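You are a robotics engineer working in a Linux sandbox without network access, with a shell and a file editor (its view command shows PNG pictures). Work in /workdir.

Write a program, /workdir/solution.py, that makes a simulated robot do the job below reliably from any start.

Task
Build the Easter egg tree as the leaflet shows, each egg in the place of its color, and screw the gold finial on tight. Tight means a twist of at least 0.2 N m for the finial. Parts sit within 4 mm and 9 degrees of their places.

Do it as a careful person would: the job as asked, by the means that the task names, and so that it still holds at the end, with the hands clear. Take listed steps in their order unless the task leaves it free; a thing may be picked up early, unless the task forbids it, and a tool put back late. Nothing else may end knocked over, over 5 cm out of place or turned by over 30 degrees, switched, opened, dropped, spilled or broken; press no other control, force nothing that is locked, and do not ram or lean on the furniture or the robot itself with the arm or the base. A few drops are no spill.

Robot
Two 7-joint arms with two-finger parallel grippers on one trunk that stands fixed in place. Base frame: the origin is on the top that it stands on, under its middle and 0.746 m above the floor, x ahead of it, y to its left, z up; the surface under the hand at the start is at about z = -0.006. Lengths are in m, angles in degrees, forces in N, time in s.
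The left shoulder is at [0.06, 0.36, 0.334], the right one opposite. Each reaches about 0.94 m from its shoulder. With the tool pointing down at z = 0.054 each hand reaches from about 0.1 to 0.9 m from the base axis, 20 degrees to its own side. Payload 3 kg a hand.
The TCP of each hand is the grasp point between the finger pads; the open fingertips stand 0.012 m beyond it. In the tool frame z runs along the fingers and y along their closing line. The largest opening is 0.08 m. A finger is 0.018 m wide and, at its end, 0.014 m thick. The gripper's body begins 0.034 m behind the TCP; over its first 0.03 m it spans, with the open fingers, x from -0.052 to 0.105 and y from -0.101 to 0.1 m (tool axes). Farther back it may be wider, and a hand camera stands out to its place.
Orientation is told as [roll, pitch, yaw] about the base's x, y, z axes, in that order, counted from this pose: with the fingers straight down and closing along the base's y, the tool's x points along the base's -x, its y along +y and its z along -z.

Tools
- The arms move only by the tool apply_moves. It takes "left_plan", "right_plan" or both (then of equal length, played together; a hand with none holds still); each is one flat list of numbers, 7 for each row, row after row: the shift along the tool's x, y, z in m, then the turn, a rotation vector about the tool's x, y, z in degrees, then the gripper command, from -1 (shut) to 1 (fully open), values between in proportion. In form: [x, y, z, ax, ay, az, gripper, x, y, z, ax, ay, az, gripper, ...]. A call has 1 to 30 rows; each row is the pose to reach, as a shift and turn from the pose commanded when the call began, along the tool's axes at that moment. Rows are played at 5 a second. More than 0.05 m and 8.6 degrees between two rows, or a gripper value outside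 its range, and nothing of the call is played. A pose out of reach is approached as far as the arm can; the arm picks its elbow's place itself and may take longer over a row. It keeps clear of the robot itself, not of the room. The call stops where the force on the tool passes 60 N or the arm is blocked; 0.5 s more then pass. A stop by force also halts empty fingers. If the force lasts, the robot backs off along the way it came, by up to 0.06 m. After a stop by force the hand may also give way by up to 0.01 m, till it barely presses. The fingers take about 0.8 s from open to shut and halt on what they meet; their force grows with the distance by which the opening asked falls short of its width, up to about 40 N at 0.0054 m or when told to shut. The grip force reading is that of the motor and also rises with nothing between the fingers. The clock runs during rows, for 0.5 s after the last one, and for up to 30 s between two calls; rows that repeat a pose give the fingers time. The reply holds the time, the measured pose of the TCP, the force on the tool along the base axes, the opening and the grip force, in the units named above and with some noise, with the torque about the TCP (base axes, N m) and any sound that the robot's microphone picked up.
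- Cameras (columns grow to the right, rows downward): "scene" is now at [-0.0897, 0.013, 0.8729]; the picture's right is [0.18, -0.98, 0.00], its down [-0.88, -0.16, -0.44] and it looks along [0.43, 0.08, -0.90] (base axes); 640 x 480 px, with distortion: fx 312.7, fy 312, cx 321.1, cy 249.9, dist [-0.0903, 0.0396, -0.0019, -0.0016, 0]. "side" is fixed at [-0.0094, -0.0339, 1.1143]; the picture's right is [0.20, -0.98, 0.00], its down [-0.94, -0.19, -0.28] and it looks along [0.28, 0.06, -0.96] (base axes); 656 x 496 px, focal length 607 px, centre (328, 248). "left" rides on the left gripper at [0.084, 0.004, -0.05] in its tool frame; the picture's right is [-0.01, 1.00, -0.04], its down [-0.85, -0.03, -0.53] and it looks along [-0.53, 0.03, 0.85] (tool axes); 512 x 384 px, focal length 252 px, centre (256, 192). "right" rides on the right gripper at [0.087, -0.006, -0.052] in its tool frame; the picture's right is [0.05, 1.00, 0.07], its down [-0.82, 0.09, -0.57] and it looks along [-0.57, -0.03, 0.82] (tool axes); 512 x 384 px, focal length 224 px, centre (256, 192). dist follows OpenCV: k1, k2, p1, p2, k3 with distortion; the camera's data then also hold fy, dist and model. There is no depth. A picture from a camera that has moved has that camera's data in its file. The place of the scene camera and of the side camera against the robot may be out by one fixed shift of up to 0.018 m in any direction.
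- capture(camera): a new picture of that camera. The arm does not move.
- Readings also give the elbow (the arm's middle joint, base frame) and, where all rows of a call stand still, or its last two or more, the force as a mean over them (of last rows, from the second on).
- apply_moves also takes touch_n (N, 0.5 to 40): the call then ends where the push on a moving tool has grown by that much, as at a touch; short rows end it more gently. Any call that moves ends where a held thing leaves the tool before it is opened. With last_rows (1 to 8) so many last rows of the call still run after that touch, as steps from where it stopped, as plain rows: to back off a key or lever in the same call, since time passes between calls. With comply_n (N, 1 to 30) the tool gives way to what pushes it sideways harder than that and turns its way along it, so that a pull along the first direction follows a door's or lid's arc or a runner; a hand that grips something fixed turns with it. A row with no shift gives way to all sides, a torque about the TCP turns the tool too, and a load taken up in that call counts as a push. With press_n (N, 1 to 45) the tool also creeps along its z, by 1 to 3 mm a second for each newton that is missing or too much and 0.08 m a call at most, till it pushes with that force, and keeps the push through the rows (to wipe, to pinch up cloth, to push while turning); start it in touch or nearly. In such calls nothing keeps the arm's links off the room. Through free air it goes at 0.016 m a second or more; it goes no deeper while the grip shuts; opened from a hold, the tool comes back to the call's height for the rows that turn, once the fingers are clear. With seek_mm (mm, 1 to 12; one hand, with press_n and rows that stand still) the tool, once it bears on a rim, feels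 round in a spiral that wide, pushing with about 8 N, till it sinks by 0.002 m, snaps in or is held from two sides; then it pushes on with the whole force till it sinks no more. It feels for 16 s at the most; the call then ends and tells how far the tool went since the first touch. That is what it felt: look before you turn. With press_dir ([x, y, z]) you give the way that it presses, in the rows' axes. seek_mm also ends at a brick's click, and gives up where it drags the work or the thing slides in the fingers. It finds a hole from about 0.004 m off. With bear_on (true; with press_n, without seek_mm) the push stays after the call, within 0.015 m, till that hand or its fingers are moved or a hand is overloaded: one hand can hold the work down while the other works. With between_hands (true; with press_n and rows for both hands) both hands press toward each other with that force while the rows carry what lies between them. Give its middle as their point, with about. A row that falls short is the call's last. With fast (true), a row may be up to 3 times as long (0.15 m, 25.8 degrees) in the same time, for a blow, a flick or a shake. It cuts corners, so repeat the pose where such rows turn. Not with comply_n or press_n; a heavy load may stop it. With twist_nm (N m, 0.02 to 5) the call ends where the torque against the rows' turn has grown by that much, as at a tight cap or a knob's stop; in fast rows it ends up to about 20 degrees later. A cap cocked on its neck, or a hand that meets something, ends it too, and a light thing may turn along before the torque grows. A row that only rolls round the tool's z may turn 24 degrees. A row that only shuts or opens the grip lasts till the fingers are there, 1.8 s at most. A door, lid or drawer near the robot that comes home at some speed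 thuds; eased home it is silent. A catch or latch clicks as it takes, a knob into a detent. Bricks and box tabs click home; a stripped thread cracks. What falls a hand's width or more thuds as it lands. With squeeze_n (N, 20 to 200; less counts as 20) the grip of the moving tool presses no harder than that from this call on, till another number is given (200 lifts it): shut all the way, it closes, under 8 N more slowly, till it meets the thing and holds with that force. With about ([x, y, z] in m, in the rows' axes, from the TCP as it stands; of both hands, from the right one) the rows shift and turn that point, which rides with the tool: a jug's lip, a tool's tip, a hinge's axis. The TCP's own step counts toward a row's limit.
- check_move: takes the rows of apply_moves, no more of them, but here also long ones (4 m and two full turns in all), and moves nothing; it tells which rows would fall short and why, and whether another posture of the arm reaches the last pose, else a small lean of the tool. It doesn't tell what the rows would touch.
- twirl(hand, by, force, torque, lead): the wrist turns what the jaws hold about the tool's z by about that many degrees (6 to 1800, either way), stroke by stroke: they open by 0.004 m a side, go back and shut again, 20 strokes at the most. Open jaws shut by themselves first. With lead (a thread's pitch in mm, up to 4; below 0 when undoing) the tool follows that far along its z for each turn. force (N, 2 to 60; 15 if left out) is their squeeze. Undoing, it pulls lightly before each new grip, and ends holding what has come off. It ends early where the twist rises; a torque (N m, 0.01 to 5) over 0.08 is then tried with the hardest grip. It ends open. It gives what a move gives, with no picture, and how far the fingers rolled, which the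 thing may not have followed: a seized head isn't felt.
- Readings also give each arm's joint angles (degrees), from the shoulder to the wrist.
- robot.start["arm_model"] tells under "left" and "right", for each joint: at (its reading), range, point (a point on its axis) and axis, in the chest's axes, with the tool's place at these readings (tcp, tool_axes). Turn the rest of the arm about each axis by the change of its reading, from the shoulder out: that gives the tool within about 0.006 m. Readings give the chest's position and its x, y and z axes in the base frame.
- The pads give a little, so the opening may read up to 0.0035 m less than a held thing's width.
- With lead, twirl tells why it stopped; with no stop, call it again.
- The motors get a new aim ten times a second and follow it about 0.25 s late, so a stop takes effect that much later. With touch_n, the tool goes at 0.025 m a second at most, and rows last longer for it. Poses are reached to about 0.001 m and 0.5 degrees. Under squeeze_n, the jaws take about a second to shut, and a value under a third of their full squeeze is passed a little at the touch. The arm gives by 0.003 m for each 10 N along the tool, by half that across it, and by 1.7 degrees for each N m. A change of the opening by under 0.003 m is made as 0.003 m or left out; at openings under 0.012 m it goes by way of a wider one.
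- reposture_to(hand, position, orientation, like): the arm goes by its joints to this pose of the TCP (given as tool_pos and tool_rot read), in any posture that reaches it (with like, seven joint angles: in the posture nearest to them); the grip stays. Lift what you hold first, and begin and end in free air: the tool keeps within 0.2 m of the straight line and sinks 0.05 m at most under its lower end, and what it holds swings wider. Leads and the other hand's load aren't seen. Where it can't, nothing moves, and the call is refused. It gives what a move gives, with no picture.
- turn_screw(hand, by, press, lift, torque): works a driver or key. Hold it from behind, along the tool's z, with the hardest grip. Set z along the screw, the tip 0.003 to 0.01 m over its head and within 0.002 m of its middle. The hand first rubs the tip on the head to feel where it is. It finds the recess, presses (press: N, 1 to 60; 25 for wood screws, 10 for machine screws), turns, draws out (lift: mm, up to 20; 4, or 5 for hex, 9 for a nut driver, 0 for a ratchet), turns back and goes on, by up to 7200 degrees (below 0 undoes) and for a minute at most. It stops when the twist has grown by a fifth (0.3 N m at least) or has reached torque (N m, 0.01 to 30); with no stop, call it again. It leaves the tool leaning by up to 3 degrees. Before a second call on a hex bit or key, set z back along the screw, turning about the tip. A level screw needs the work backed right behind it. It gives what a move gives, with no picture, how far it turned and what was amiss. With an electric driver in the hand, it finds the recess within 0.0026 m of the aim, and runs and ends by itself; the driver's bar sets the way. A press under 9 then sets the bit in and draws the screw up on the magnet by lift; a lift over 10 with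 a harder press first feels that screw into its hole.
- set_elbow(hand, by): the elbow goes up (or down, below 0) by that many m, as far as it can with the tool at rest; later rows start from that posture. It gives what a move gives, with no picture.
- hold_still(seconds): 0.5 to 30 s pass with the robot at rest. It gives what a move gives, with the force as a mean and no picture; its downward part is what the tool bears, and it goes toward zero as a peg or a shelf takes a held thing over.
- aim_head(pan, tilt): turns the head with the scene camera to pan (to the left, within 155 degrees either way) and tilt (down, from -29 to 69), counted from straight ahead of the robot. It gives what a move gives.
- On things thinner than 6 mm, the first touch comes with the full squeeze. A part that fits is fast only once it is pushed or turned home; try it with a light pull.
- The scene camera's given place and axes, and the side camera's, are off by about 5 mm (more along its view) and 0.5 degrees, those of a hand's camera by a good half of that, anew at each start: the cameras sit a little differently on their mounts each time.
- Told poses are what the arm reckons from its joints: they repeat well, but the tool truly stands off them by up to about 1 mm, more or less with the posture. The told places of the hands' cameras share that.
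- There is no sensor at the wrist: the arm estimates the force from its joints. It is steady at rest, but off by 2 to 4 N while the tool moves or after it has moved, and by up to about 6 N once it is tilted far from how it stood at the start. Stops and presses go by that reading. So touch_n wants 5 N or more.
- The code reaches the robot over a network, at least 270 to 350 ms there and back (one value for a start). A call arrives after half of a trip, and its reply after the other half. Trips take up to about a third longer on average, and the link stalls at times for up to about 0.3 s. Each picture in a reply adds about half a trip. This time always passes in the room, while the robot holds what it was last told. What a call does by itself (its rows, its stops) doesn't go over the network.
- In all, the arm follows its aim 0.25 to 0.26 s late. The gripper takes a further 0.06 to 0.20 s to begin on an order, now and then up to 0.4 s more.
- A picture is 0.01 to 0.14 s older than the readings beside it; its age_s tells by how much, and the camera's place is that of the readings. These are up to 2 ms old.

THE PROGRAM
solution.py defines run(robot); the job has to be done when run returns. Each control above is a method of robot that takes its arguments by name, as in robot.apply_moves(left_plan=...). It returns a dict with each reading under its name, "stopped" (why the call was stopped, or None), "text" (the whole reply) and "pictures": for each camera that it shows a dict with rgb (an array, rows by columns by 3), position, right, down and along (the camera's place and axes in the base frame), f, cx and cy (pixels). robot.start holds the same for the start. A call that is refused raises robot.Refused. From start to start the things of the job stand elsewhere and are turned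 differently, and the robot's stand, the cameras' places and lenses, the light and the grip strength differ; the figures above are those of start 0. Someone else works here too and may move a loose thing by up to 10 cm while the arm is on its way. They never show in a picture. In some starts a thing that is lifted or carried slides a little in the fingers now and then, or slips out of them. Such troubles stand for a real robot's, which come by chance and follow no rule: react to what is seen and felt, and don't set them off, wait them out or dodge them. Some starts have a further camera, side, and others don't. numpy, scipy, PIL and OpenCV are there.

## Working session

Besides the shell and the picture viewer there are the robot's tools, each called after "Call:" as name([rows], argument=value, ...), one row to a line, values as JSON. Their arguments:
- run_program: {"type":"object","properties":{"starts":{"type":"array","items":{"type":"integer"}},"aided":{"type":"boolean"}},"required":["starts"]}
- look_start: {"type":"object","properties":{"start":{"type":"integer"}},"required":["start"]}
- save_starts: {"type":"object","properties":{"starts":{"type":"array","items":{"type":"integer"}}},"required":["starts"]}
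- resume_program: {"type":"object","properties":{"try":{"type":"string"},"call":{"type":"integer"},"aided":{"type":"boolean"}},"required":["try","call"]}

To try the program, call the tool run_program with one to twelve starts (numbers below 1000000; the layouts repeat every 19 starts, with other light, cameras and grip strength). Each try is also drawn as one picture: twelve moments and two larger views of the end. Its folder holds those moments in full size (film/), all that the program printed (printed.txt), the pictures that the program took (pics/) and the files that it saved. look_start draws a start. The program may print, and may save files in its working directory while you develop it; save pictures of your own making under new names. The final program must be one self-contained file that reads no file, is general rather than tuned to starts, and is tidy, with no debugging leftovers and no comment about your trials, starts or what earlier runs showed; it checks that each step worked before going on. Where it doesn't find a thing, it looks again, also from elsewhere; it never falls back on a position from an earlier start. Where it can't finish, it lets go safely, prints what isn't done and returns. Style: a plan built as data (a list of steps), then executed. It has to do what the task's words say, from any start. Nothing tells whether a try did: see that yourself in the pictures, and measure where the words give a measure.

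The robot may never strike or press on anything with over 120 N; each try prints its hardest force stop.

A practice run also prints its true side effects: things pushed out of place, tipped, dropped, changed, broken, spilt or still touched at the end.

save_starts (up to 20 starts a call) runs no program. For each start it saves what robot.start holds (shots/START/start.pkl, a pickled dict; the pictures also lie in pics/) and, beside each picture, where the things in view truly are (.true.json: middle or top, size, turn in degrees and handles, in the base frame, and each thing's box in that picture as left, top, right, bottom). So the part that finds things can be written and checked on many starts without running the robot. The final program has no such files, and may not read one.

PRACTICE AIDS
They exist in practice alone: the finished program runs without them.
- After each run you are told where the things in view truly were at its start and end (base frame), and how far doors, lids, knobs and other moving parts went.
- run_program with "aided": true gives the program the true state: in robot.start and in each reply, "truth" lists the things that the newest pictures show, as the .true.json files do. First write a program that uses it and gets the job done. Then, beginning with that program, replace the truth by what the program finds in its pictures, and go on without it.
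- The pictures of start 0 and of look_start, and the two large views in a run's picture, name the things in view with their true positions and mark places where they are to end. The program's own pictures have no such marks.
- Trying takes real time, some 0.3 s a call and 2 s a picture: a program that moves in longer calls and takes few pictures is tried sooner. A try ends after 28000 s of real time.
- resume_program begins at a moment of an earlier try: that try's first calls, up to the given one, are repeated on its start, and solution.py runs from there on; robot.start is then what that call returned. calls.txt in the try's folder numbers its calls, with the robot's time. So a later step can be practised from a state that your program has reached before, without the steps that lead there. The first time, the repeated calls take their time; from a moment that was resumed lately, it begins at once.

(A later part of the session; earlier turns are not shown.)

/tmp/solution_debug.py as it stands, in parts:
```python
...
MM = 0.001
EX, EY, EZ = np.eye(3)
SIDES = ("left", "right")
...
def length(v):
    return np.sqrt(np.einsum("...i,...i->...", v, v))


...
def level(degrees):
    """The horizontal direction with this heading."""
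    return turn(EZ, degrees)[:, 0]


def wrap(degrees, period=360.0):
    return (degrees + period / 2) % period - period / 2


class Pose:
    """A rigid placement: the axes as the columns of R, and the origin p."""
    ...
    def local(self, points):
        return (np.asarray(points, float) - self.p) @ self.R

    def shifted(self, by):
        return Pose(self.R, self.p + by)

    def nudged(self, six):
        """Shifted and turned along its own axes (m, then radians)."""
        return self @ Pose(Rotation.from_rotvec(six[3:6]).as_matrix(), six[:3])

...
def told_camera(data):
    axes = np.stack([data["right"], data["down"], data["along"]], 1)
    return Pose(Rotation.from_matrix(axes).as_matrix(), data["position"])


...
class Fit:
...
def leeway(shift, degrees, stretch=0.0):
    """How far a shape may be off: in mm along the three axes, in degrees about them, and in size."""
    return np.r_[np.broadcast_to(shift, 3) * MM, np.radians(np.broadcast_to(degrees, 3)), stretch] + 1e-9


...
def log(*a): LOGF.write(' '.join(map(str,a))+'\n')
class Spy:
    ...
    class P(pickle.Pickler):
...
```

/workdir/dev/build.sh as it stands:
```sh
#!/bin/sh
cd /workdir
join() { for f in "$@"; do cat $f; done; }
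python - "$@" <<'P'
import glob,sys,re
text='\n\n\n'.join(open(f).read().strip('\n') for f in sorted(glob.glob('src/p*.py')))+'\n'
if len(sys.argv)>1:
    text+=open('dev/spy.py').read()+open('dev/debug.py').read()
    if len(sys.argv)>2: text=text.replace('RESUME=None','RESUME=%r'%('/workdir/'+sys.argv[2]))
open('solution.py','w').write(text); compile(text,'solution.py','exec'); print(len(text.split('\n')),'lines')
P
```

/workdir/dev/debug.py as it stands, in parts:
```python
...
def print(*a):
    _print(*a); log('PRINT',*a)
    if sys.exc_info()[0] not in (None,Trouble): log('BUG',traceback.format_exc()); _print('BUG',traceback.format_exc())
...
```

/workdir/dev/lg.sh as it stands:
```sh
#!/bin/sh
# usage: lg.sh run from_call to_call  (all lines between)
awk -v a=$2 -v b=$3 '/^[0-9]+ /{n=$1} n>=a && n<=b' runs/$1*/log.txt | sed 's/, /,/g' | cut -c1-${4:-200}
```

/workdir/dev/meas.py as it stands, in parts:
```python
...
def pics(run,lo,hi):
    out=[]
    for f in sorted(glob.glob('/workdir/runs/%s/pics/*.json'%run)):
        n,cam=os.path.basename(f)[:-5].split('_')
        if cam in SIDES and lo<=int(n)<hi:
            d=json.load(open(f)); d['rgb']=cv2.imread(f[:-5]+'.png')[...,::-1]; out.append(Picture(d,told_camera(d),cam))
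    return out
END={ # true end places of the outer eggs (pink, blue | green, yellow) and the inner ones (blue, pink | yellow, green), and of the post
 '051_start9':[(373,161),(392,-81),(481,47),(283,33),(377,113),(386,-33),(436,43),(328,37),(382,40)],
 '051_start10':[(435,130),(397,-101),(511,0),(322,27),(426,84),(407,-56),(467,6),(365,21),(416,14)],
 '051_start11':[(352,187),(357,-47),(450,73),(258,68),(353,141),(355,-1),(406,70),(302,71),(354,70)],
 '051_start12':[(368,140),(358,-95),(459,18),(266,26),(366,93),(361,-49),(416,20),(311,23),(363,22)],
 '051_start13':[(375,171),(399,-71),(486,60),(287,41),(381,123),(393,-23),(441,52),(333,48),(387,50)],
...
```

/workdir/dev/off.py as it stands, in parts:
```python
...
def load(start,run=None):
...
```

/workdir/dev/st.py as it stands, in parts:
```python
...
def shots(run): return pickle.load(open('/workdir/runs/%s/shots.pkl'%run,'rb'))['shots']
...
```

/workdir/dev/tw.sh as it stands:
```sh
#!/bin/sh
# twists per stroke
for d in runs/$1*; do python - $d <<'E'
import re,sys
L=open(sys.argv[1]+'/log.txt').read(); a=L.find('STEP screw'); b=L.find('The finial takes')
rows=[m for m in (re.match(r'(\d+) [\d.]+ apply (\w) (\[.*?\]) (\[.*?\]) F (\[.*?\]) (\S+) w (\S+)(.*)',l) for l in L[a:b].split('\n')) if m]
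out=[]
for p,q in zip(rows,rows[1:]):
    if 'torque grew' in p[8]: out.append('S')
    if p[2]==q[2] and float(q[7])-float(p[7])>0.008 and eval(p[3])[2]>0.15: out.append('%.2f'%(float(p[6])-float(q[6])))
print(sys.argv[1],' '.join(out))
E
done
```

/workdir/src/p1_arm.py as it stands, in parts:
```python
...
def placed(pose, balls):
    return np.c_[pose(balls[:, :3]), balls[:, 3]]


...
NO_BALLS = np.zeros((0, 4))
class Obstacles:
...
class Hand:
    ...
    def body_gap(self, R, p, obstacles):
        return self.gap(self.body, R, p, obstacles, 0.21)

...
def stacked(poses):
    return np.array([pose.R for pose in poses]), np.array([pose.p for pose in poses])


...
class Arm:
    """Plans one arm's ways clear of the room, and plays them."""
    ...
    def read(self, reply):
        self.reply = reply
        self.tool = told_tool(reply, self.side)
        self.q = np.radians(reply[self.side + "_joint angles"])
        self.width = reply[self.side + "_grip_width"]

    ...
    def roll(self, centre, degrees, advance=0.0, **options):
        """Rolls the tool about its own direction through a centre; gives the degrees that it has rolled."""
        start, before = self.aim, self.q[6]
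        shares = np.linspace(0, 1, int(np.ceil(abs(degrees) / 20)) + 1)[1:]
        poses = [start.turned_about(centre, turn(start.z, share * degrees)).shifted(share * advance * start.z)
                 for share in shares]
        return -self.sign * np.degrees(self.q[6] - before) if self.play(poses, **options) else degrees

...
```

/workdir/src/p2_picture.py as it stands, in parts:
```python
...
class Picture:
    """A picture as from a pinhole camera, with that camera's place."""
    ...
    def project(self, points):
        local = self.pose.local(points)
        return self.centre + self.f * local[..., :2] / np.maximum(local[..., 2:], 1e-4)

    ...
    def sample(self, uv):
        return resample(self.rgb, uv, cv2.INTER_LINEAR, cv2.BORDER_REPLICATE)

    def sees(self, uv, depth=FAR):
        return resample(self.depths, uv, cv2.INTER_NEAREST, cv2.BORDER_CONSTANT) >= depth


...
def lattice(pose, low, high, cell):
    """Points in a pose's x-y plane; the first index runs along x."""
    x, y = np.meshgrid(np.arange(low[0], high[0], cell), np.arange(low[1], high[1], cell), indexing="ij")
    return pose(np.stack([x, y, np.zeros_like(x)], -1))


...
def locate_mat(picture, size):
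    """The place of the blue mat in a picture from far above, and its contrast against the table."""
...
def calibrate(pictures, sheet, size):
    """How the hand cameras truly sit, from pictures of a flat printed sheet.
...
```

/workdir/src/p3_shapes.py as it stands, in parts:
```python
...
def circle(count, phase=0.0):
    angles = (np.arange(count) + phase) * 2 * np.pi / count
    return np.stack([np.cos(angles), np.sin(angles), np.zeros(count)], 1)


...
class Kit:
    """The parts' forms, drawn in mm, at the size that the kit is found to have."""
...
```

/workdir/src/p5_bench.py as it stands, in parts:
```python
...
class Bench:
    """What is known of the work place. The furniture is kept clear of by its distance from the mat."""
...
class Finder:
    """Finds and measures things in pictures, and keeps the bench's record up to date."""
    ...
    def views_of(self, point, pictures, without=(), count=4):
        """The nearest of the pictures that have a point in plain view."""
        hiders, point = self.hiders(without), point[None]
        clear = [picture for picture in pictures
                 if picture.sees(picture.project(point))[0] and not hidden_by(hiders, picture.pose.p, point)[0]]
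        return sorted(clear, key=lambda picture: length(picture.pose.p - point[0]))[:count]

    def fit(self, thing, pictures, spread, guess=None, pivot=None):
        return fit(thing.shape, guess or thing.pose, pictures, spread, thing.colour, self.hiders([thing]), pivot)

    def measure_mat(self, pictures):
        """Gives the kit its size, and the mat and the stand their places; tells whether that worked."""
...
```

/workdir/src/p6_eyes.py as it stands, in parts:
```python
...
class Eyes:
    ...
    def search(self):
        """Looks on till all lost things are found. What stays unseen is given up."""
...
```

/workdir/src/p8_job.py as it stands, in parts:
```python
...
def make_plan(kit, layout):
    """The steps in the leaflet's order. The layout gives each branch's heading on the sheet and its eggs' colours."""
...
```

```bash
cd /workdir
cat > dev/grain.py <<'E'
from dev.meas import *
def setup(run):
    d=json.load(open('/workdir/runs/%s/pics/001_scene.json'%run)); d['rgb']=cv2.imread('/workdir/runs/%s/pics/001_scene.png'%run)[...,::-1]
    kit=Kit(0.96); mat,_=locate_mat(Picture(d,told_camera(d),'scene'),np.array(Kit.MAT[:2])*kit.mm)
    bench=Bench(kit,mat); P=pics(run,2,9999)
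    N=sorted(int(os.path.basename(f).split('_')[0]) for f in glob.glob('/workdir/runs/%s/pics/*_[lr]*.json'%run)); N=[n for n in N if n>=2]
    c,_,bench.sheet=calibrate(P[:25],bench.sheet,bench.SHEET)
    for p,n in zip(P,N): p.pose=p.pose.nudged(c[p.name]); p.n=n
    F=Finder(bench,NO_BALLS); F.measure_mat(P[:25]); return bench,F,P
def top(bench,p,at):
    mm=bench.kit.mm; pts=lattice(Pose(bench.mat.R,at),(-0.14,-0.14),(0.14,0.14),0.0009); r=length(pts-at)/mm
    pts[...,2]+=np.interp(r,(16.8,70.9),(34,23.4))*mm
    return p.sample(p.project(pts))[::-1,::-1]
if __name__=='__main__':
    run=sys.argv[1]; bench,F,P=setup(run); at=bench.stand.pose.p; end=np.r_[np.array(END[run][8])*MM,at[2]]
    print(at,end)
    for p in P[25:]:
        a,b=(F.fit(bench.stand,[p],leeway(0.7,0),Pose(bench.mat.R,x)) for x in (at,end))
        if max(a.count,b.count)>60: print(p.n,p.name[0],'%.2f/%.2f'%(a.support,b.support),end='; ')
E
OMP_NUM_THREADS=1 python -m dev.grain 052_start18
```

```text
[0.346 0.051 0.001] [0.347 0.04  0.001]
88 l 0.71/0.20; 92 l 0.48/0.50; 96 l 0.39/0.48; 104 l 0.59/0.24; 106 l 0.65/0.40; 112 l 0.53/0.33; 115 l 0.47/0.33; 118 l 0.52/0.37; 124 r 0.56/0.23; 128 r 0.70/0.17; 136 r 0.70/0.29; 138 r 0.68/0.30; 141 r 0.60/0.26; 145 r 0.67/0.32; 150 l 0.34/0.23; 154 l 0.31/0.38; 161 l 0.50/0.33; 164 l 0.50/0.30; 168 l 0.44/0.25; 170 l 0.41/0.27; 174 l 0.53/0.30; 202 r 0.59/0.26; 204 r 0.61/0.21; 207 r 0.49/0.21; 210 r 0.58/0.22; 216 l 0.39/0.42; 219 l 0.37/0.42; 227 l 0.48/0.29; 229 l 0.47/0.32; 234 l 0.47/0.29; 236 l 0.43/0.27; 240 l 0.44/0.28; 258 r 0.47/0.20; 260 r 0.47/0.21; 265 r 0.41/0.24; 268 r 0.50/0.24; 273 l 0.33/0.38; 277 l 0.33/0.48; 284 l 0.42/0.28; 286 l 0.46/0.24; 291 l 0.41/0.25; 295 l 0.46/0.25; 298 l 0.46/0.23; 305 r 0.77/0.35; 319 r 0.50/0.27; 321 r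 0.51/0.33; 327 r 0.39/0.26; 330 r 0.47/0.32; 357 l 0.43/0.24; 363 l 0.43/0.27; 396 r 0.60/0.27; 404 r 0.26/0.21; 419 l 0.24/0.64; 430 l 0.27/0.40; 432 l 0.24/0.38; 439 l 0.25/0.62; 446 l 0.25/0.63; 451 l 0.24/0.43; 453 l 0.28/0.42; 456 l 0.24/0.39; 462 l 0.26/0.64; 466 l 0.25/0.41; 468 l 0.28/0.42; 471 l 0.25/0.39; 474 l 0.23/0.41; 478 r 0.29/0.49; 484 l 0.24/0.34; 487 l 0.33/0.33; 495 l 0.23/0.41; 497 l 0.24/0.40; 500 l 0.25/0.40; 502 l 0.23/0.41; 504 l 0.30/0.38; 508 l 0.17/0.75; 517 l 0.26/0.82; 529 l 0.24/0.78; 540 l 0.27/0.35; 548 l 0.23/0.42; 588 l 0.28/0.41; 590 l 0.24/0.43; 596 l 0.24/0.21; 601 r 0.21/0.43; 725 l 0.21/0.40; 727 l 0.21/0.36; 731 l 0.26/0.39; 746 r 0.26/0.47; 748 r 0.29/0.50; 754 r 0.16/0.36; 757 r 0.31/0.48; 765 l 0.22/0.60; 777 l 0.19/0.33; 779 l 0.13/0.34; 785 l 0.15/0.33; 788 l 0.15/0.38; 803 r 0.27/0.33; 805 r 0.23/0.34; 811 r 0.21/0.33; 814 r 0.27/0.39; 835 r 0.17/0.27; 837 r 0.22/0.32; 843 r 0.19/0.25; 846 r 0.19/0.30; 854 r 0.35/0.44; 857 r 0.17/0.33; 863 r 0.22/0.39; 865 r 0.24/0.39; 872 r 0.16/0.28; 875 r 0.26/0.36; 890 r 0.23/0.36; 892 r 0.26/0.37; 897 r 0.24/0.29; 900 r 0.24/0.34; 907 r 0.44/0.42; 910 r 0.42/0.40; 921 r 0.23/0.29; 923 r 0.25/0.31; 929 r 0.26/0.26; 932 r 0.28/0.43; 938 l 0.18/0.68; 941 l 0.15/0.62; 947 l 0.20/0.41; 949 l 0.21/0.35; 952 l 0.17/0.35; 955 l 0.19/0.35; 958 l 0.25/0.40; 960 l 0.24/0.41; 963 l 0.26/0.39; 
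```

```bash
cd /workdir && python - <<'E'
import glob,json,cv2,numpy as np
P=[p for p in sorted(glob.glob('runs/052_start18/pics/*.png')) if 380<=int(p.split('/')[-1][:3])<=432]
ims=[]
for p in P:
    d=json.load(open(p[:-4]+'.json')); print(p.split('/')[-1],np.round(d['position'],3),np.round(d['along'],2),{k:v for k,v in d.items() if k in('t','age_s','call')})
    im=cv2.resize(cv2.imread(p),(400,300),interpolation=cv2.INTER_AREA); cv2.putText(im,p.split('/')[-1],(4,16),0,0.55,(0,0,255),2); ims.append(im)
ims=(ims+[ims[0]*0]*8)[:8]
cv2.imwrite('/tmp/a.png',np.vstack([np.hstack(ims[:4]),np.hstack(ims[4:])]))
E
sed -n 358,395p runs/052_start18/calls.txt | cut -c1-90 | tr '\n' ';'; ls runs/052_start18/film
```

```text
380_right.png [ 0.248 -0.16   0.02 ] [-0.57  0.7  -0.42] {'age_s': 0.108}
396_right.png [ 0.182 -0.067  0.178] [-0.03 -0.14 -0.99] {'age_s': 0.094}
404_right.png [ 0.182 -0.057  0.174] [-0.04 -0.15 -0.99] {'age_s': 0.097}
419_left.png [0.144 0.013 0.145] [ 0.29 -0.51 -0.81] {'age_s': 0.118}
422_left.png [0.144 0.013 0.076] [ 0.29 -0.51 -0.81] {'age_s': 0.086}
430_left.png [0.428 0.094 0.325] [-0.42 -0.41 -0.81] {'age_s': 0.1}
432_left.png [0.399 0.121 0.325] [-0.42 -0.41 -0.81] {'age_s': 0.088}
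358 693.7 s apply_moves;359 695.2 s reposture_to;360 696.9 s reposture_to;361 699.4 s reposture_to;362 701.8 s reposture_to;363 703.9 s reposture_to;364 705.9 s reposture_to;365 708.1 s reposture_to;366 710.1 s reposture_to;367 712.4 s reposture_to;368 714.6 s reposture_to;369 716.8 s reposture_to;370 719.1 s reposture_to;371 719.4 s capture;372 722.8 s apply_moves;373 724.2 s apply_moves;374 724.6 s capture;375 725.9 s apply_moves;376 727.1 s apply_moves;377 728.9 s apply_moves;378 731.2 s apply_moves;379 733.4 s reposture_to;380 735.6 s reposture_to;381 737.7 s reposture_to;382 738.1 s capture;383 739.7 s apply_moves;384 740.1 s capture;385 742.8 s reposture_to;386 744.5 s reposture_to;387 746.2 s reposture_to;388 747.7 s reposture_to;389 749.0 s reposture_to;390 749.4 s capture;391 751.6 s apply_moves;392 752.8 s apply_moves;393 755.5 s apply_moves;394 757.0 s apply_moves;395 758.4 s apply_moves;00_0s.png
01_42s.png
02_78s.png
03_163s.png
04_253s.png
05_390s.png
06_540s.png
07_743s.png
08_944s.png
09_1163s.png
10_1360s.png
11_1682s.png
```

View /tmp/a.png

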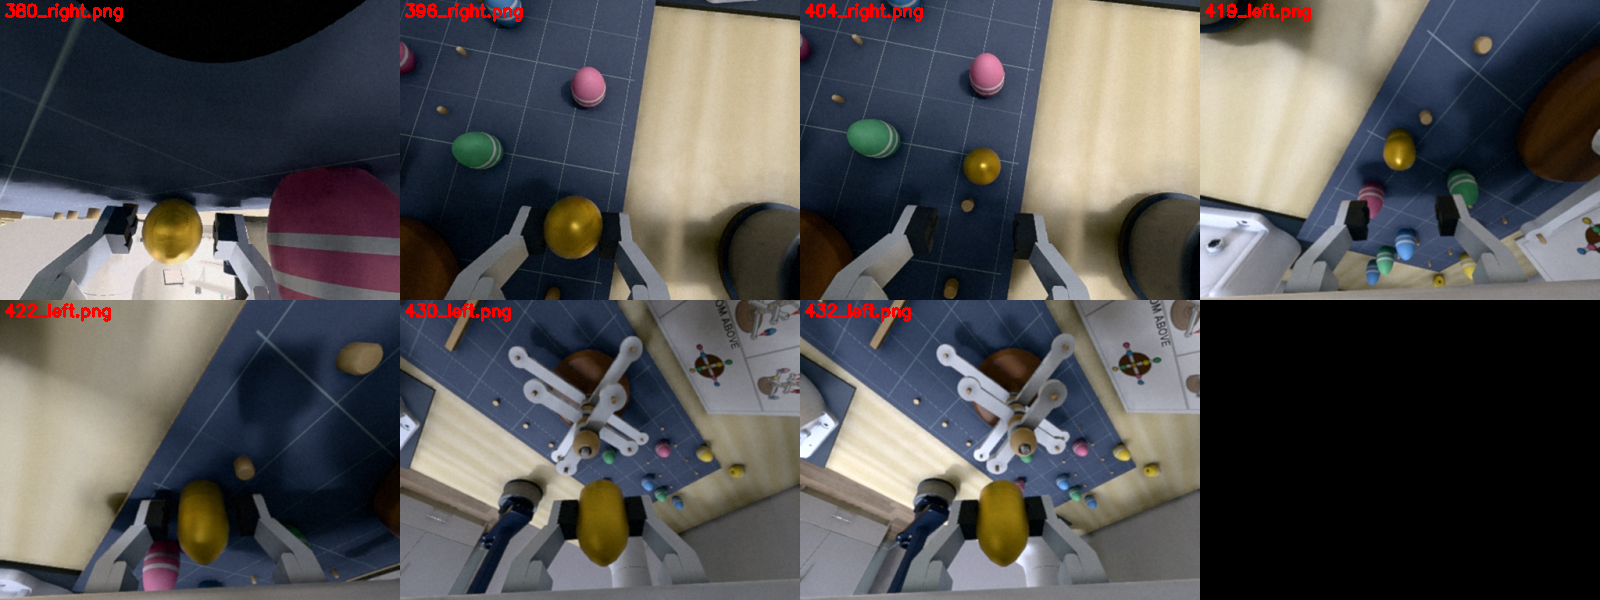

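```bash
cd /workdir && cat > dev/t5.py <<'E'
from dev.grain import *
run='052_start18'; bench,F,P=setup(run)
start=pickle.load(open('/workdir/shots/18/start.pkl','rb'))
class R: pass
r=R(); r.start=start; arms=[Arm(r,s) for s in SIDES]; arms[0].other,arms[1].other=arms[::-1]; arm=arms[1]
col=lambda h:0.2*level(h)[:2]
plan=make_plan(bench.kit,[(0,[col(-150),col(-20)]),(90,[col(140),col(50)]),(0,[col(-20),col(-150)]),(90,[col(50),col(140)])])
br=[(s.text,placed(bench.stand.pose@s.seat,s.parts[0].shape.balls)) for s in plan if s.seat and s.parts[0].kind=='branch']
for n in 396,404:
    d=json.load(open('/workdir/runs/%s/pics/%d_right.json'%(run,n))); T=told_camera(d)@arm.told_mount.inv
    print(n,T.p,'x',T.x,'y',T.y,'z',T.z)
    for adv in 0,0.03,0.06:
        S=T.shifted(adv*T.z)
        for name,b in br[1::2]:
            k=np.argmin(length(b[:,:3]-S((0,0,-0.12)))); print('  ',adv,name,'gap %.3f'%arm.hand.body_gap(*stacked([S]),Obstacles(balls=[b]))[0],S.local(b[k,:3]))
at=bench.stand.pose.p; end=np.r_[np.array(END[run][8])*MM,at[2]]
ims=[top(bench,p,at) for p in F.views_of(at+0.03*EZ,P[:25],[bench.stand],2)]+[top(bench,p,end) for p in P if p.n in (508,517)]
cv2.imwrite('/tmp/a.png',np.clip(np.hstack(ims)[...,::-1]*2.0,0,255))
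E
OMP_NUM_THREADS=1 python -m dev.t5;  sed -n 340,358p runs/052_start18/calls.txt | cut -c1-90 | tr '\n' ';'
```

```text
396 [ 0.185 -0.037  0.075] x [-0.002 -0.727  0.687] y [-1.    -0.    -0.003] z [ 0.003 -0.687 -0.727]
   0 thread on the long branch gap 0.029 [-0.055 -0.064 -0.084]
   0 thread on the shortest branch gap 0.013 [-0.007 -0.101 -0.121]
   0.03 thread on the long branch gap 0.029 [-0.061 -0.056 -0.104]
   0.03 thread on the shortest branch gap 0.042 [-0.007 -0.101 -0.151]
   0.06 thread on the long branch gap 0.035 [-0.058 -0.059 -0.131]
   0.06 thread on the shortest branch gap 0.072 [-0.007 -0.101 -0.181]
404 [ 0.184 -0.028  0.071] x [ 0.002 -0.725  0.689] y [-1.     0.003  0.006] z [-0.007 -0.689 -0.724]
   0 thread on the long branch gap 0.019 [-0.044 -0.065 -0.081]
   0 thread on the shortest branch gap 0.010 [ 0.003 -0.101 -0.119]
   0.03 thread on the long branch gap 0.019 [-0.051 -0.057 -0.101]
   0.03 thread on the shortest branch gap 0.040 [ 0.003 -0.101 -0.149]
   0.06 thread on the long branch gap 0.029 [-0.047 -0.06  -0.128]
   0.06 thread on the shortest branch gap 0.070 [ 0.003 -0.101 -0.179]
340 666.9 s reposture_to;341 668.2 s reposture_to;342 670.0 s reposture_to;343 671.6 s reposture_to;344 673.2 s reposture_to;345 674.9 s reposture_to;346 676.4 s reposture_to;347 677.9 s reposture_to;348 679.4 s reposture_to;349 679.8 s capture;350 681.8 s apply_moves;351 682.9 s apply_moves;352 684.0 s apply_moves;353 686.5 s apply_moves;354 687.9 s apply_moves;355 689.2 s apply_moves;356 691.1 s apply_moves;357 691.5 s capture;358 693.7 s apply_moves;[ WARN:0@4.432] global loadsave.cpp:1063 imwrite_ Unsupported depth image for selected encoder is fallbacked to CV_8U.
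```

View /tmp/a.png

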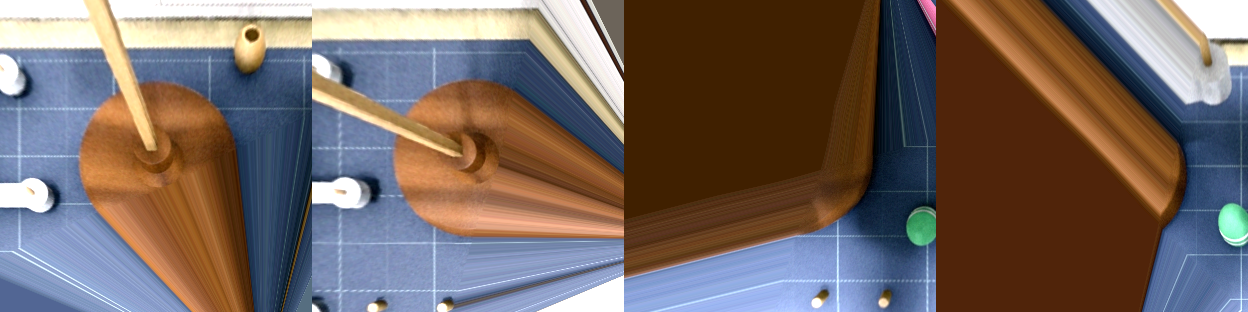

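```bash
cd /workdir && dev/build.sh debug; cat dev/o5.py | head -30
```

```text
2564 lines
from dev.st import *
import re
for d in sorted(glob.glob('runs/%s*'%sys.argv[1])):
    try: S=shots(d[5:])
    except Exception as e: continue
    L=open(d+'/log.txt').read(); mat=float(re.search(r'^scale \S+ stand \[.*?\] (\S+)',L,re.M).group(1))
    out=[]; last={}
    for s in S:
        if s['truth']: last[s['tag']]=s['truth']
    for tag,T in last.items():
        if tag.startswith(('thread','screw','look')):
            y={u['name'].split()[0]:u for u in T if 'branch' in u['name'] and u['centre'][2]>0.045}
            out.append(' '.join('%+.0f'%wrap(y[n]['yaw']-mat,90) for n in('longest','long','short','shortest') if n in y))
    print(d[5:],'%5.1f'%mat,' | '.join(out),flush=True)
```

Call:
run_program(starts=[18,16], aided=true)

```text
start 18: the program ran to its end; ended at 1433 s after 806 calls; force stops 0; side effects: none; picture: runs/054_start18/film.png
truly, at the start (base frame, m): longest branch middle [0.338, 0.284, 0.023], turned 84.0 degrees; spacer bead middle [0.147, 0.208, 0.008], turned -166.0 degrees; pink peg egg middle [0.187, -0.144, 0.023], turned 29.0 degrees; blue peg egg middle [0.276, -0.364, 0.015], turned 37.0 degrees; long branch middle [0.46, 0.277, 0.023], turned 78.0 degrees; spacer bead middle [0.441, -0.045, 0.015], turned -135.0 degrees; yellow peg egg middle [0.421, -0.246, 0.023], turned -121.0 degrees; green peg egg middle [0.271, -0.082, 0.023], turned -117.0 degrees; short branch middle [0.254, 0.289, 0.019], turned 57.0 degrees; spacer bead middle [0.142, 0.08, 0.008], turned 145.0 degrees; blue peg egg middle [0.273, -0.221, 0.023], turned 115.0 degrees; pink peg egg middle [0.365, -0.161, 0.023], turned 107.0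 degrees; shortest branch middle [0.381, 0.285, 0.023], turned -99.0 degrees; spacer bead middle [0.125, 0.019, 0.008], turned -80.0 degrees; green peg egg middle [0.268, -0.286, 0.023], turned -95.0 degrees; yellow peg egg middle [0.45, -0.385, 0.009], turned -157.0 degrees
truly, at the end (base frame, m): longest branch middle [0.349, 0.05, 0.057], turned 83.0 degrees; spacer bead middle [0.349, 0.05, 0.141], turned 21.0 degrees; pink peg egg middle [0.363, 0.168, 0.077], turned 90.0 degrees; blue peg egg middle [0.363, 0.12, 0.149], turned 7.0 degrees; long branch middle [0.349, 0.05, 0.093], turned -12.0 degrees; spacer bead middle [0.348, 0.05, 0.07], turned -168.0 degrees; yellow peg egg middle [0.253, 0.07, 0.113], turned 89.0 degrees; green peg egg middle [0.296, 0.06, 0.185], turned -102.0 degrees; short branch middle [0.349, 0.05, 0.128], turned 79.0 degrees; spacer bead middle [0.348, 0.05, 0.177], turned -48.0 degrees; blue peg egg middle [0.334, -0.068, 0.077], turned -154.0 degrees; pink peg egg middle [0.335, -0.02, 0.149], turned 63.0 degrees; shortest branch middle [0.348, 0.05, 0.164], turned 169.0 degrees; spacer bead middle [0.348, 0.05, 0.106], turned 139.0 degrees; green peg egg middle [0.444, 0.03, 0.113], turned -170.0 degrees; yellow peg egg middle [0.4, 0.041, 0.185], turned 64.0 degrees
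To thread on the longest branch: the longest branch cannot be taken as it seems to lie.
To thread on the long branch: the part has left the left hand.
The finial takes 0.83 N m after 5.6 turns.
The tree is built and its finial is tight.
wall 1858 robot 1700 calls 806 rss 417

start 16: the program ran to its end; ended at 1301 s after 754 calls; force stops 0; side effects: none; picture: runs/054_start16/film.png
truly, at the start (base frame, m): longest branch middle [0.37, 0.221, 0.027], turned -96.0 degrees; spacer bead middle [0.173, -0.026, 0.013], turned 26.0 degrees; pink peg egg middle [0.505, 0.027, 0.027], turned -101.0 degrees; blue peg egg middle [0.322, -0.37, 0.027], turned 133.0 degrees; long branch middle [0.479, 0.229, 0.027], turned 95.0 degrees; spacer bead middle [0.317, -0.186, 0.02], turned -139.0 degrees; yellow peg egg middle [0.195, -0.182, 0.027], turned 79.0 degrees; green peg egg middle [0.371, -0.4, 0.027], turned -50.0 degrees; short branch middle [0.296, 0.234, 0.027], turned 76.0 degrees; spacer bead middle [0.333, -0.316, 0.02], turned 7.0 degrees; blue peg egg middle [0.36, -0.44, 0.02], turned 6.0 degrees; pink peg egg middle [0.545, -0.306, 0.013], turned 94.0 degrees; shortest branch middle [0.415, 0.209, 0.027], turned 81.0 degrees; spacer bead middle [0.131, -0.131, 0.012], turned 71.0 degrees; green peg egg middle [0.239, -0.149, 0.027], turned -95.0 degrees; yellow peg egg middle [0.534, -0.406, 0.013], turned -76.0 degrees
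truly, at the end (base frame, m): longest branch middle [0.382, -0.022, 0.063], turned -96.0 degrees; spacer bead middle [0.382, -0.021, 0.076], turned 2.0 degrees; pink peg egg middle [0.396, 0.102, 0.084], turned 169.0 degrees; blue peg egg middle [0.389, 0.053, 0.159], turned 178.0 degrees; long branch middle [0.382, -0.021, 0.1], turned -6.0 degrees; spacer bead middle [0.381, -0.021, 0.114], turned 32.0 degrees; yellow peg egg middle [0.281, -0.011, 0.122], turned -71.0 degrees; green peg egg middle [0.483, -0.032, 0.122], turned -21.0 degrees; short branch middle [0.382, -0.022, 0.137], turned 84.0 degrees; spacer bead middle [0.382, -0.022, 0.188], turned -140.0 degrees; blue peg egg middle [0.37, -0.145, 0.084], turned 21.0 degrees; pink peg egg middle [0.375, -0.096, 0.159], turned 176.0 degrees; shortest branch middle [0.382, -0.022, 0.174], turned -6.0 degrees; spacer bead middle [0.382, -0.021, 0.151], turned 125.0 degrees; green peg egg middle [0.327, -0.016, 0.196], turned -95.0 degrees; yellow peg egg middle [0.437, -0.027, 0.196], turned 40.0 degrees
To clear the ground round the stand: the fingers did not close on the finial.
The finial takes 0.75 N m after 5.7 turns.
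The tree is built and its finial is tight.
wall 1746 robot 1617 calls 754 rss 522
```

```bash
cd /workdir && cp dev/solution_v052.py solution.py; python -m dev.o5 054; grep -n "PRINT\|STEP.*\(finial\|straighten the long \|blue egg on the longest\)" runs/054_start18/log.txt | cut -c1-120; dev/tw.sh 054_start18 | cut -c1-400
```

```text
054_start16  -4.7 -0 | -0 | -0 -0 | -0 +1 | -0 -0 +2 | -0 -0 +2 | -0 -0 +2 +3 | -0 -0 +2 +3 | -1 -1 -1 -1 | -1 -1 -1 -1
054_start18  -6.0 +0 | +0 | +0 +1 | +0 +1 | +0 +1 +2 | +0 +1 +2 | +0 +1 +2 +3 | +0 +1 +2 +3 | -1 -6 -6 -5 | -1 -6 -5 -5
218:PRINT To thread on the longest branch: the longest branch cannot be taken as it seems to lie.
366:PRINT To thread on the long branch: the part has left the left hand.
432:==== STEP straighten the long branch call 213
668:==== STEP screw the finial on tight call 361
933:PRINT The finial takes 0.83 N m after 5.6 turns.
957:==== STEP set the blue egg on the longest branch call 574
1378:PRINT The tree is built and its finial is tight.
1397:PRINT wall 1858 robot 1700 calls 806 rss 417
runs/054_start18 -0.03 0.00 -0.01 0.01 0.01 0.00 -0.02 S 0.20 0.25 0.35 0.42 0.61 0.64 0.83
```

```bash
cd /workdir && cat > dev/o6.py <<'E'
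from dev.st import *
import re
for d in sorted(glob.glob('runs/%s*'%sys.argv[1])):
    try: S=shots(d[5:])
    except Exception as e: continue
    L=open(d+'/log.txt').read(); mat=float(re.search(r'^scale \S+ stand \[.*?\] (\S+)',L,re.M).group(1))
    out={}
    for s in S:
        for u in s['truth'] or []:
            if not re.search('peg egg|bead|branch|finial',u['name']): out[s['tag'][:22]]=(u['name'],round(wrap(u['yaw']-mat,90),1))
    print(d[5:],list(out.items())[-3:],flush=True)
E
python -m dev.o6 0[45]; dev/lg.sh 054_start18 520 574 125 | grep -v "fit \|capture" | awk 'NR<=4 || /w 0.0[23]/' | cut -d' ' -f1,4- | tail -42
```

```text
040_start62 []
040_start64 []
040_start65 []
040_start80 []
040_start81 []
040_start83 []
049_start100 []
049_start101 []
049_start102 []
049_start103 []
049_start76 []
049_start99 []
050_start100 []
050_start76 []
050_start82 []
050_start84 []
050_start96 []
050_start97 []
054_start16 []
054_start18 []
520 l [0.3468,0.0502,0.2108] [-0.2,-0.1,-96.1] F [-0.3,-0.6,0.4] 0.38 w 0.0283  
521 l [0.3467,0.0502,0.2108] [-0.2,-0.1,-100.3] F [-1.1,0.5,1.7] 0.42 w 0.0283  
522 l [0.3467,0.0502,0.2108] [-0.2,-0.1,-104.0] F [-1.6,0.1,1.0] 0.32 w 0.0283  
523 l [0.3467,0.0502,0.2108] [-0.2,-0.1,-104.6] F [-1.2,0.0,0.7] 0.12 w 0.0403  
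525 l [0.3467,0.0502,0.2107] [-0.2,-0.1,-104.6] F [-1.9,0.2,1.5] 0.09 w 0.0283  
526 l [0.3467,0.0502,0.2107] [-0.2,-0.1,-107.8] F [-1.6,-0.4,0.2] 0.41 w 0.0283  
527 l [0.3467,0.0502,0.2107] [-0.2,-0.1,-111.9] F [-1.7,0.6,0.4] 0.45 w 0.0283  
528 l [0.3467,0.0502,0.2107] [-0.2,-0.2,-115.8] F [-1.2,-0.6,-0.2] 0.44 w 0.0283  
529 l [0.3467,0.0502,0.2107] [-0.2,-0.2,-120.0] F [-1.1,0.5,0.9] 0.38 w 0.0283  
531 l [0.3472,0.0504,0.2105] [-0.1,-0.2,-120.5] F [-1.9,0.0,0.5] 0.15 w 0.0283  
532 l [0.3473,0.0506,0.2105] [-0.1,-0.2,-123.7] F [-0.9,0.2,0.0] 0.45 w 0.0283  
533 l [0.3472,0.0511,0.2106] [-0.1,-0.2,-127.8] F [-1.3,0.5,-0.9] 0.48 w 0.0283  
534 l [0.3472,0.051,0.2106] [-0.1,-0.2,-131.7] F [-1.5,-1.1,-0.7] 0.5 w 0.0283  
535 l [0.3472,0.051,0.2106] [-0.1,-0.2,-135.7] F [-0.8,0.0,-1.4] 0.49 w 0.0283  
537 l [0.3473,0.051,0.2105] [-0.1,-0.2,-136.3] F [-0.3,0.0,-1.6] 0.17 w 0.0283  
538 l [0.3473,0.0511,0.2105] [-0.1,-0.3,-139.7] F [1.1,-0.2,-1.0] 0.47 w 0.0283  
539 l [0.3474,0.051,0.2105] [-0.1,-0.3,-143.6] F [1.3,0.2,-0.5] 0.43 w 0.0283  
540 l [0.3474,0.0511,0.2105] [-0.1,-0.3,-147.7] F [-0.9,-1.0,-0.4] 0.5 w 0.0283  
541 l [0.3474,0.051,0.2104] [0.0,-0.2,-151.6] F [0.0,-0.9,-0.7] 0.56 w 0.0283  
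543 l [0.3474,0.0509,0.2104] [0.0,-0.1,-152.2] F [-1.0,-0.2,0.4] 0.1 w 0.0283  
544 l [0.3475,0.051,0.2104] [0.0,-0.1,-155.5] F [-0.8,0.0,-0.6] 0.58 w 0.0283  
545 l [0.3475,0.051,0.2104] [0.0,-0.1,-159.4] F [-2.0,0.8,-0.6] 0.55 w 0.0283  
546 l [0.3475,0.051,0.2104] [0.0,-0.2,-163.3] F [-0.2,-0.7,-1.4] 0.65 w 0.0283  
547 l [0.3474,0.051,0.2104] [0.0,-0.1,-167.5] F [2.2,-0.5,-0.3] 0.71 w 0.0283  
549 l [0.3473,0.0508,0.2105] [0.0,-0.1,-168.7] F [-0.5,-0.1,0.6] 0.08 w 0.0283  
550 l [0.3474,0.0511,0.2105] [0.0,-0.1,-171.5] F [-1.2,-1.0,-0.1] 0.8 w 0.0283  
551 l [0.3474,0.0511,0.2105] [0.0,-0.1,-175.4] F [-0.3,-0.6,-0.4] 0.72 w 0.0283  
552 l [0.3474,0.0511,0.2104] [0.0,-0.1,-179.3] F [-0.5,-0.2,-0.9] 0.8 w 0.0283  
553 l [0.3474,0.0511,0.2104] [0.0,-0.1,176.6] F [-0.3,0.8,-0.1] 0.78 w 0.0283  
555 l [0.3473,0.0509,0.2113] [0.0,-0.1,175.3] F [-0.5,0.5,1.4] 0.07 w 0.0283  
556 l [0.3473,0.0511,0.2114] [0.0,-0.2,172.7] F [-1.4,0.3,0.1] 0.76 w 0.0283  
557 l [0.3473,0.0512,0.2113] [0.0,-0.2,168.8] F [-2.2,-0.5,0.1] 0.69 w 0.0283  
558 l [0.3473,0.0512,0.2113] [0.0,-0.2,164.5] F [-0.4,-0.7,0.0] 0.79 w 0.0283  
559 l [0.3477,0.0511,0.2113] [0.0,-0.2,161.0] F [0.8,-0.4,-0.4] 0.95 w 0.0283  
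561 r [0.337,-0.0447,0.0572] [0.4,60.1,-95.8] F [-1.9,-0.3,0.0] -0.11 w 0.0317  
562 r [0.3312,-0.1002,0.0605] [0.4,60.1,-95.8] F [-2.1,-0.1,0.2] -0.06 w 0.0317  
565 r [0.3175,-0.131,0.1572] [32.4,46.5,-32.0] F [-1.7,-0.7,-0.6] -0.05 w 0.0317 [22,-8,-1,164,78,56,2] 
566 r [0.3183,-0.2204,0.2144] [22.3,16.4,-4.7] F [-2.0,0.4,0.2] 0.07 w 0.0317 [13,-31,3,168,34,56,0] 
567 r [0.4378,-0.3204,0.3347] [0.1,0.0,6.0] F [-1.7,0.8,-0.8] 0.0 w 0.0317 [6,-30,0,148,0,62,0] 
```

```bash
cd /workdir && cat > dev/g2.py <<'E'
from dev.grain import *
def polar(bench,at):
    mm=bench.kit.mm; r=np.arange(24,69,0.7); c=circle(720)
    return at+(r[:,None,None]*c+np.interp(r,(16.8,70.9),(34,23.4))[:,None,None]*EZ)*mm
def grain(bench,P,at):
    pts=polar(bench,at); tot=np.zeros(pts.shape[:2]); W=tot.copy()
    for p in P:
        uv=p.project(pts); rgb=p.sample(uv); d=length(pts-p.pose.p); steep=(p.pose.p[2]-pts[...,2])/d
        ok=p.sees(uv)&(rgb[...,2]<0.55*rgb[...,0])&(rgb[...,1]<0.72*rgb[...,0])&(steep>0.45)&(d<0.4)&(rgb[...,0]>25)
        ok=cv2.erode(cv2.medianBlur(ok.astype(np.uint8),5),np.ones((7,11),np.uint8)).astype(np.float32)
        if ok.sum()<500: continue
        g=np.log(rgb[...,0]+rgb[...,1]+5); blur=lambda x,s:cv2.GaussianBlur(x,(0,0),s*1.6,sigmaY=s)
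        h=np.clip(g-blur(g*ok,3)/(blur(ok,3)+1e-6),-0.06,0.06); w=ok*(steep*0.25/d)**2
        tot+=h*w; W+=w
    return tot/(W+0.5)
out=[]
for run in sys.argv[2:]:
    bench,F,P=setup(run); at=bench.stand.pose.p
    last=P[-3:]; end=max((F.fit(bench.stand,last,leeway((4,4,0.3),0),bench.stand.pose.shifted(s)) for s in (0*EX,*0.008*circle(6))),key=Fit.evidence).pose.p
    a,b=grain(bench,P[:45],at),grain(bench,P[-52:],end)
    c=np.array([(np.roll(a,k,1)*b).sum() for k in range(-180,181)])/np.sqrt((a*a).sum()*(b*b).sum()); k=np.argmax(c)
    print(run,'stand turned %.1f'%((k-180)/2),'corr %.2f'%c[k],'next %.2f'%c[np.abs(np.arange(361)-k)>10].max(),'moved',(end-at)*1000,flush=True)
    out+= [a,b]
cv2.imwrite(sys.argv[1],np.clip(128+np.vstack(out)*3000,0,255).astype(np.uint8))
E
(OMP_NUM_THREADS=1 python -m dev.g2 /tmp/a.png 052_start18 054_start18 052_start16 054_start16 052_start14 052_start15 > /tmp/a1.txt 2>&1 &  OMP_NUM_THREADS=1 python -m dev.g2 /tmp/b.png 051_start9 051_start10 051_start11 051_start12 051_start13 052_start17 > /tmp/a2.txt 2>&1; wait); cat /tmp/a1.txt /tmp/a2.txt
```

```text
052_start18 stand turned 8.5 corr 0.24 next 0.12 moved [  0.709 -11.212   0.686]
054_start18 stand turned -3.0 corr 0.28 next 0.12 moved [ 2.124 -0.382 -0.076]
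052_start16 stand turned -5.5 corr 0.18 next 0.09 moved [-2.075 -0.267  0.438]
054_start16 stand turned -3.5 corr 0.19 next 0.11 moved [-1.81   0.253  0.373]
052_start14 stand turned -2.5 corr 0.35 next 0.11 moved [ 0.753 -0.5    0.293]
052_start15 stand turned 0.5 corr 0.27 next 0.10 moved [-0.359 -0.364  0.268]
051_start9 stand turned -1.5 corr 0.25 next 0.13 moved [-0.714 -0.235  0.186]
051_start10 stand turned -5.5 corr 0.34 next 0.14 moved [4.264 0.049 0.034]
051_start11 stand turned -2.0 corr 0.19 next 0.04 moved [3.729 0.5   0.345]
051_start12 stand turned -3.0 corr 0.25 next 0.11 moved [-3.145 -1.039  0.175]
051_start13 stand turned -1.0 corr 0.32 next 0.13 moved [-0.176  1.468  0.111]
052_start17 stand turned -4.0 corr 0.29 next 0.09 moved [ 1.242 -0.992  0.176]
```

```bash
cd /workdir
dev/lg.sh 054_start18 497 519 150 | grep -v "fit \|capture" | cut -d' ' -f1,2,4- ; cat dev/exp9.py | head -40
```

```text
497 930.6 l [0.3465,0.0504,0.213] [-0.1,-0.1,131.4] F [-0.3,-0.7,-0.4] 0.09 w 0.0281  
498 931.7 l [0.3465,0.0504,0.213] [-0.1,-0.1,127.3] F [0.4,-0.4,0.7] 0.11 w 0.0281  
499 932.9 l [0.3465,0.0505,0.213] [-0.1,-0.1,127.4] F [0.1,-0.7,0.4] 0.1 w 0.0401  
500 936.6 l [0.3472,0.0507,0.2129] [-0.1,-0.2,35.8] F [-1.2,0.7,-0.7] 0.14 w 0.0401  
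501 937.9 l [0.3471,0.0504,0.2128] [0.0,-0.1,35.5] F [-1.2,-0.5,-0.7] 0.15 w 0.0281  
502 941.4 l [0.3469,0.0506,0.2122] [0.0,-0.2,143.1] F [-2.2,-1.4,-0.8] 0.13 w 0.0281  
503 942.5 l [0.3467,0.0505,0.2121] [0.0,-0.1,139.4] F [-1.6,-0.6,-1.0] 0.06 w 0.0281  
504 943.6 l [0.3467,0.0505,0.2121] [0.0,-0.1,135.3] F [-1.9,1.1,-1.1] 0.07 w 0.0281  
505 944.7 l [0.3467,0.0506,0.2121] [0.0,-0.1,131.2] F [-0.1,-0.1,-0.7] 0.1 w 0.0281  
506 945.8 l [0.3467,0.0506,0.2121] [0.0,-0.1,127.4] F [-0.1,-0.2,-0.8] 0.12 w 0.0281  
507 947.0 l [0.3467,0.0506,0.212] [0.0,-0.1,127.4] F [-0.5,-0.5,-1.0] 0.12 w 0.0401  
508 950.7 l [0.3472,0.0511,0.2124] [-0.3,-0.1,35.8] F [-1.3,0.8,-0.7] 0.1 w 0.0401  
509 952.2 l [0.3471,0.0506,0.2123] [0.0,0.4,35.4] F [-1.1,-0.2,-0.5] 0.17 w 0.0283  
510 955.7 l [0.3462,0.0508,0.2114] [-0.1,0.1,143.6] F [-1.8,0.3,0.6] 0.17 w 0.0283  
511 956.8 l [0.3466,0.0509,0.2115] [0.0,0.0,139.6] F [-3.0,-0.7,0.2] 0.11 w 0.0283  
512 957.8 l [0.3464,0.0509,0.2114] [0.0,0.1,135.8] F [-2.1,-1.2,-0.1] 0.07 w 0.0283  
513 959.0 l [0.3463,0.0509,0.2114] [0.0,0.1,131.9] F [-1.8,-0.2,-0.1] 0.02 w 0.0283  
514 960.0 l [0.3464,0.0509,0.2114] [0.0,0.1,127.6] F [-0.9,-0.6,-0.3] 0.13 w 0.0283  
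515 961.3 l [0.3463,0.0509,0.2113] [0.0,0.1,127.7] F [-1.2,-0.9,-0.4] 0.15 w 0.0403  
516 965.0 l [0.3474,0.0509,0.211] [0.0,-0.1,35.9] F [0.1,-0.2,-0.4] 0.11 w 0.0403  
517 966.4 l [0.3472,0.0506,0.2113] [0.0,-0.1,35.6] F [-0.6,-0.4,-0.3] 0.15 w 0.0283  
518 969.0 l [0.3468,0.0501,0.2109] [-0.2,-0.1,-88.6] F [-1.4,0.7,-1.2] 0.13 w 0.0283  ['stopped in row 7 (left hand): the torque grew by the amo
519 970.1 l [0.3468,0.0502,0.2108] [-0.2,-0.1,-92.0] F [-0.7,0.0,-0.1] 0.48 w 0.0283  
import pickle,time
def run(robot):
    arms=[Arm(robot,s) for s in SIDES]; arms[0].other,arms[1].other=arms[::-1]
    for a in arms: a.sweep_to(a.rest); a.parked=True
    rng=np.random.default_rng(0); out=[]; t0=time.time()
    body=Obstacles(balls=[TRUNK]+[a.linkage.column for a in arms])
    while len(out)<500 and time.time()-t0<420:
        a=arms[rng.integers(2)]
        c=[(0.06,0.36),(0.06,-0.36),(0,0)][rng.choice(3,p=[.4,.4,.2])]
        p=np.r_[c+level(rng.uniform(-100,100))[:2]*rng.uniform(0.07,0.26),rng.uniform(0.0,0.025)]
        pose=Pose(tool_axes(rng.uniform(-150,150)+heading(p-a.linkage.shoulder),rng.uniform(-30,60)),p)
        R,P=stacked([pose]); g=min(a.hand.body_gap(R,P,body)[0],a.hand.finger_gap(R,P,body,0.044)[0])
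        if not -0.005<g<0.07 or not a.posture_for([pose],Obstacles()): continue
        away=unit(np.r_[p[:2]-c,0])
        poses=[pose.shifted(0.15*EZ+0.12*away),pose.shifted(0.06*EZ+0.03*away),pose]
        rows=np.array([[*s.p,*np.degrees(rotvec(s.R)),0.1] for s in [a.aim.inv@x for x in poses]])
        try: r=robot.check_move(**{a.side+'_plan':rows.ravel().tolist()})
        except robot.Refused as e: print('refused',e); continue
        if len(out)<6: print(r)
        out.append((a.side,[(x.R,x.p) for x in poses],r))
    pickle.dump((robot.start,out),open('probe.pkl','wb')); print(len(out),time.time()-t0)
```

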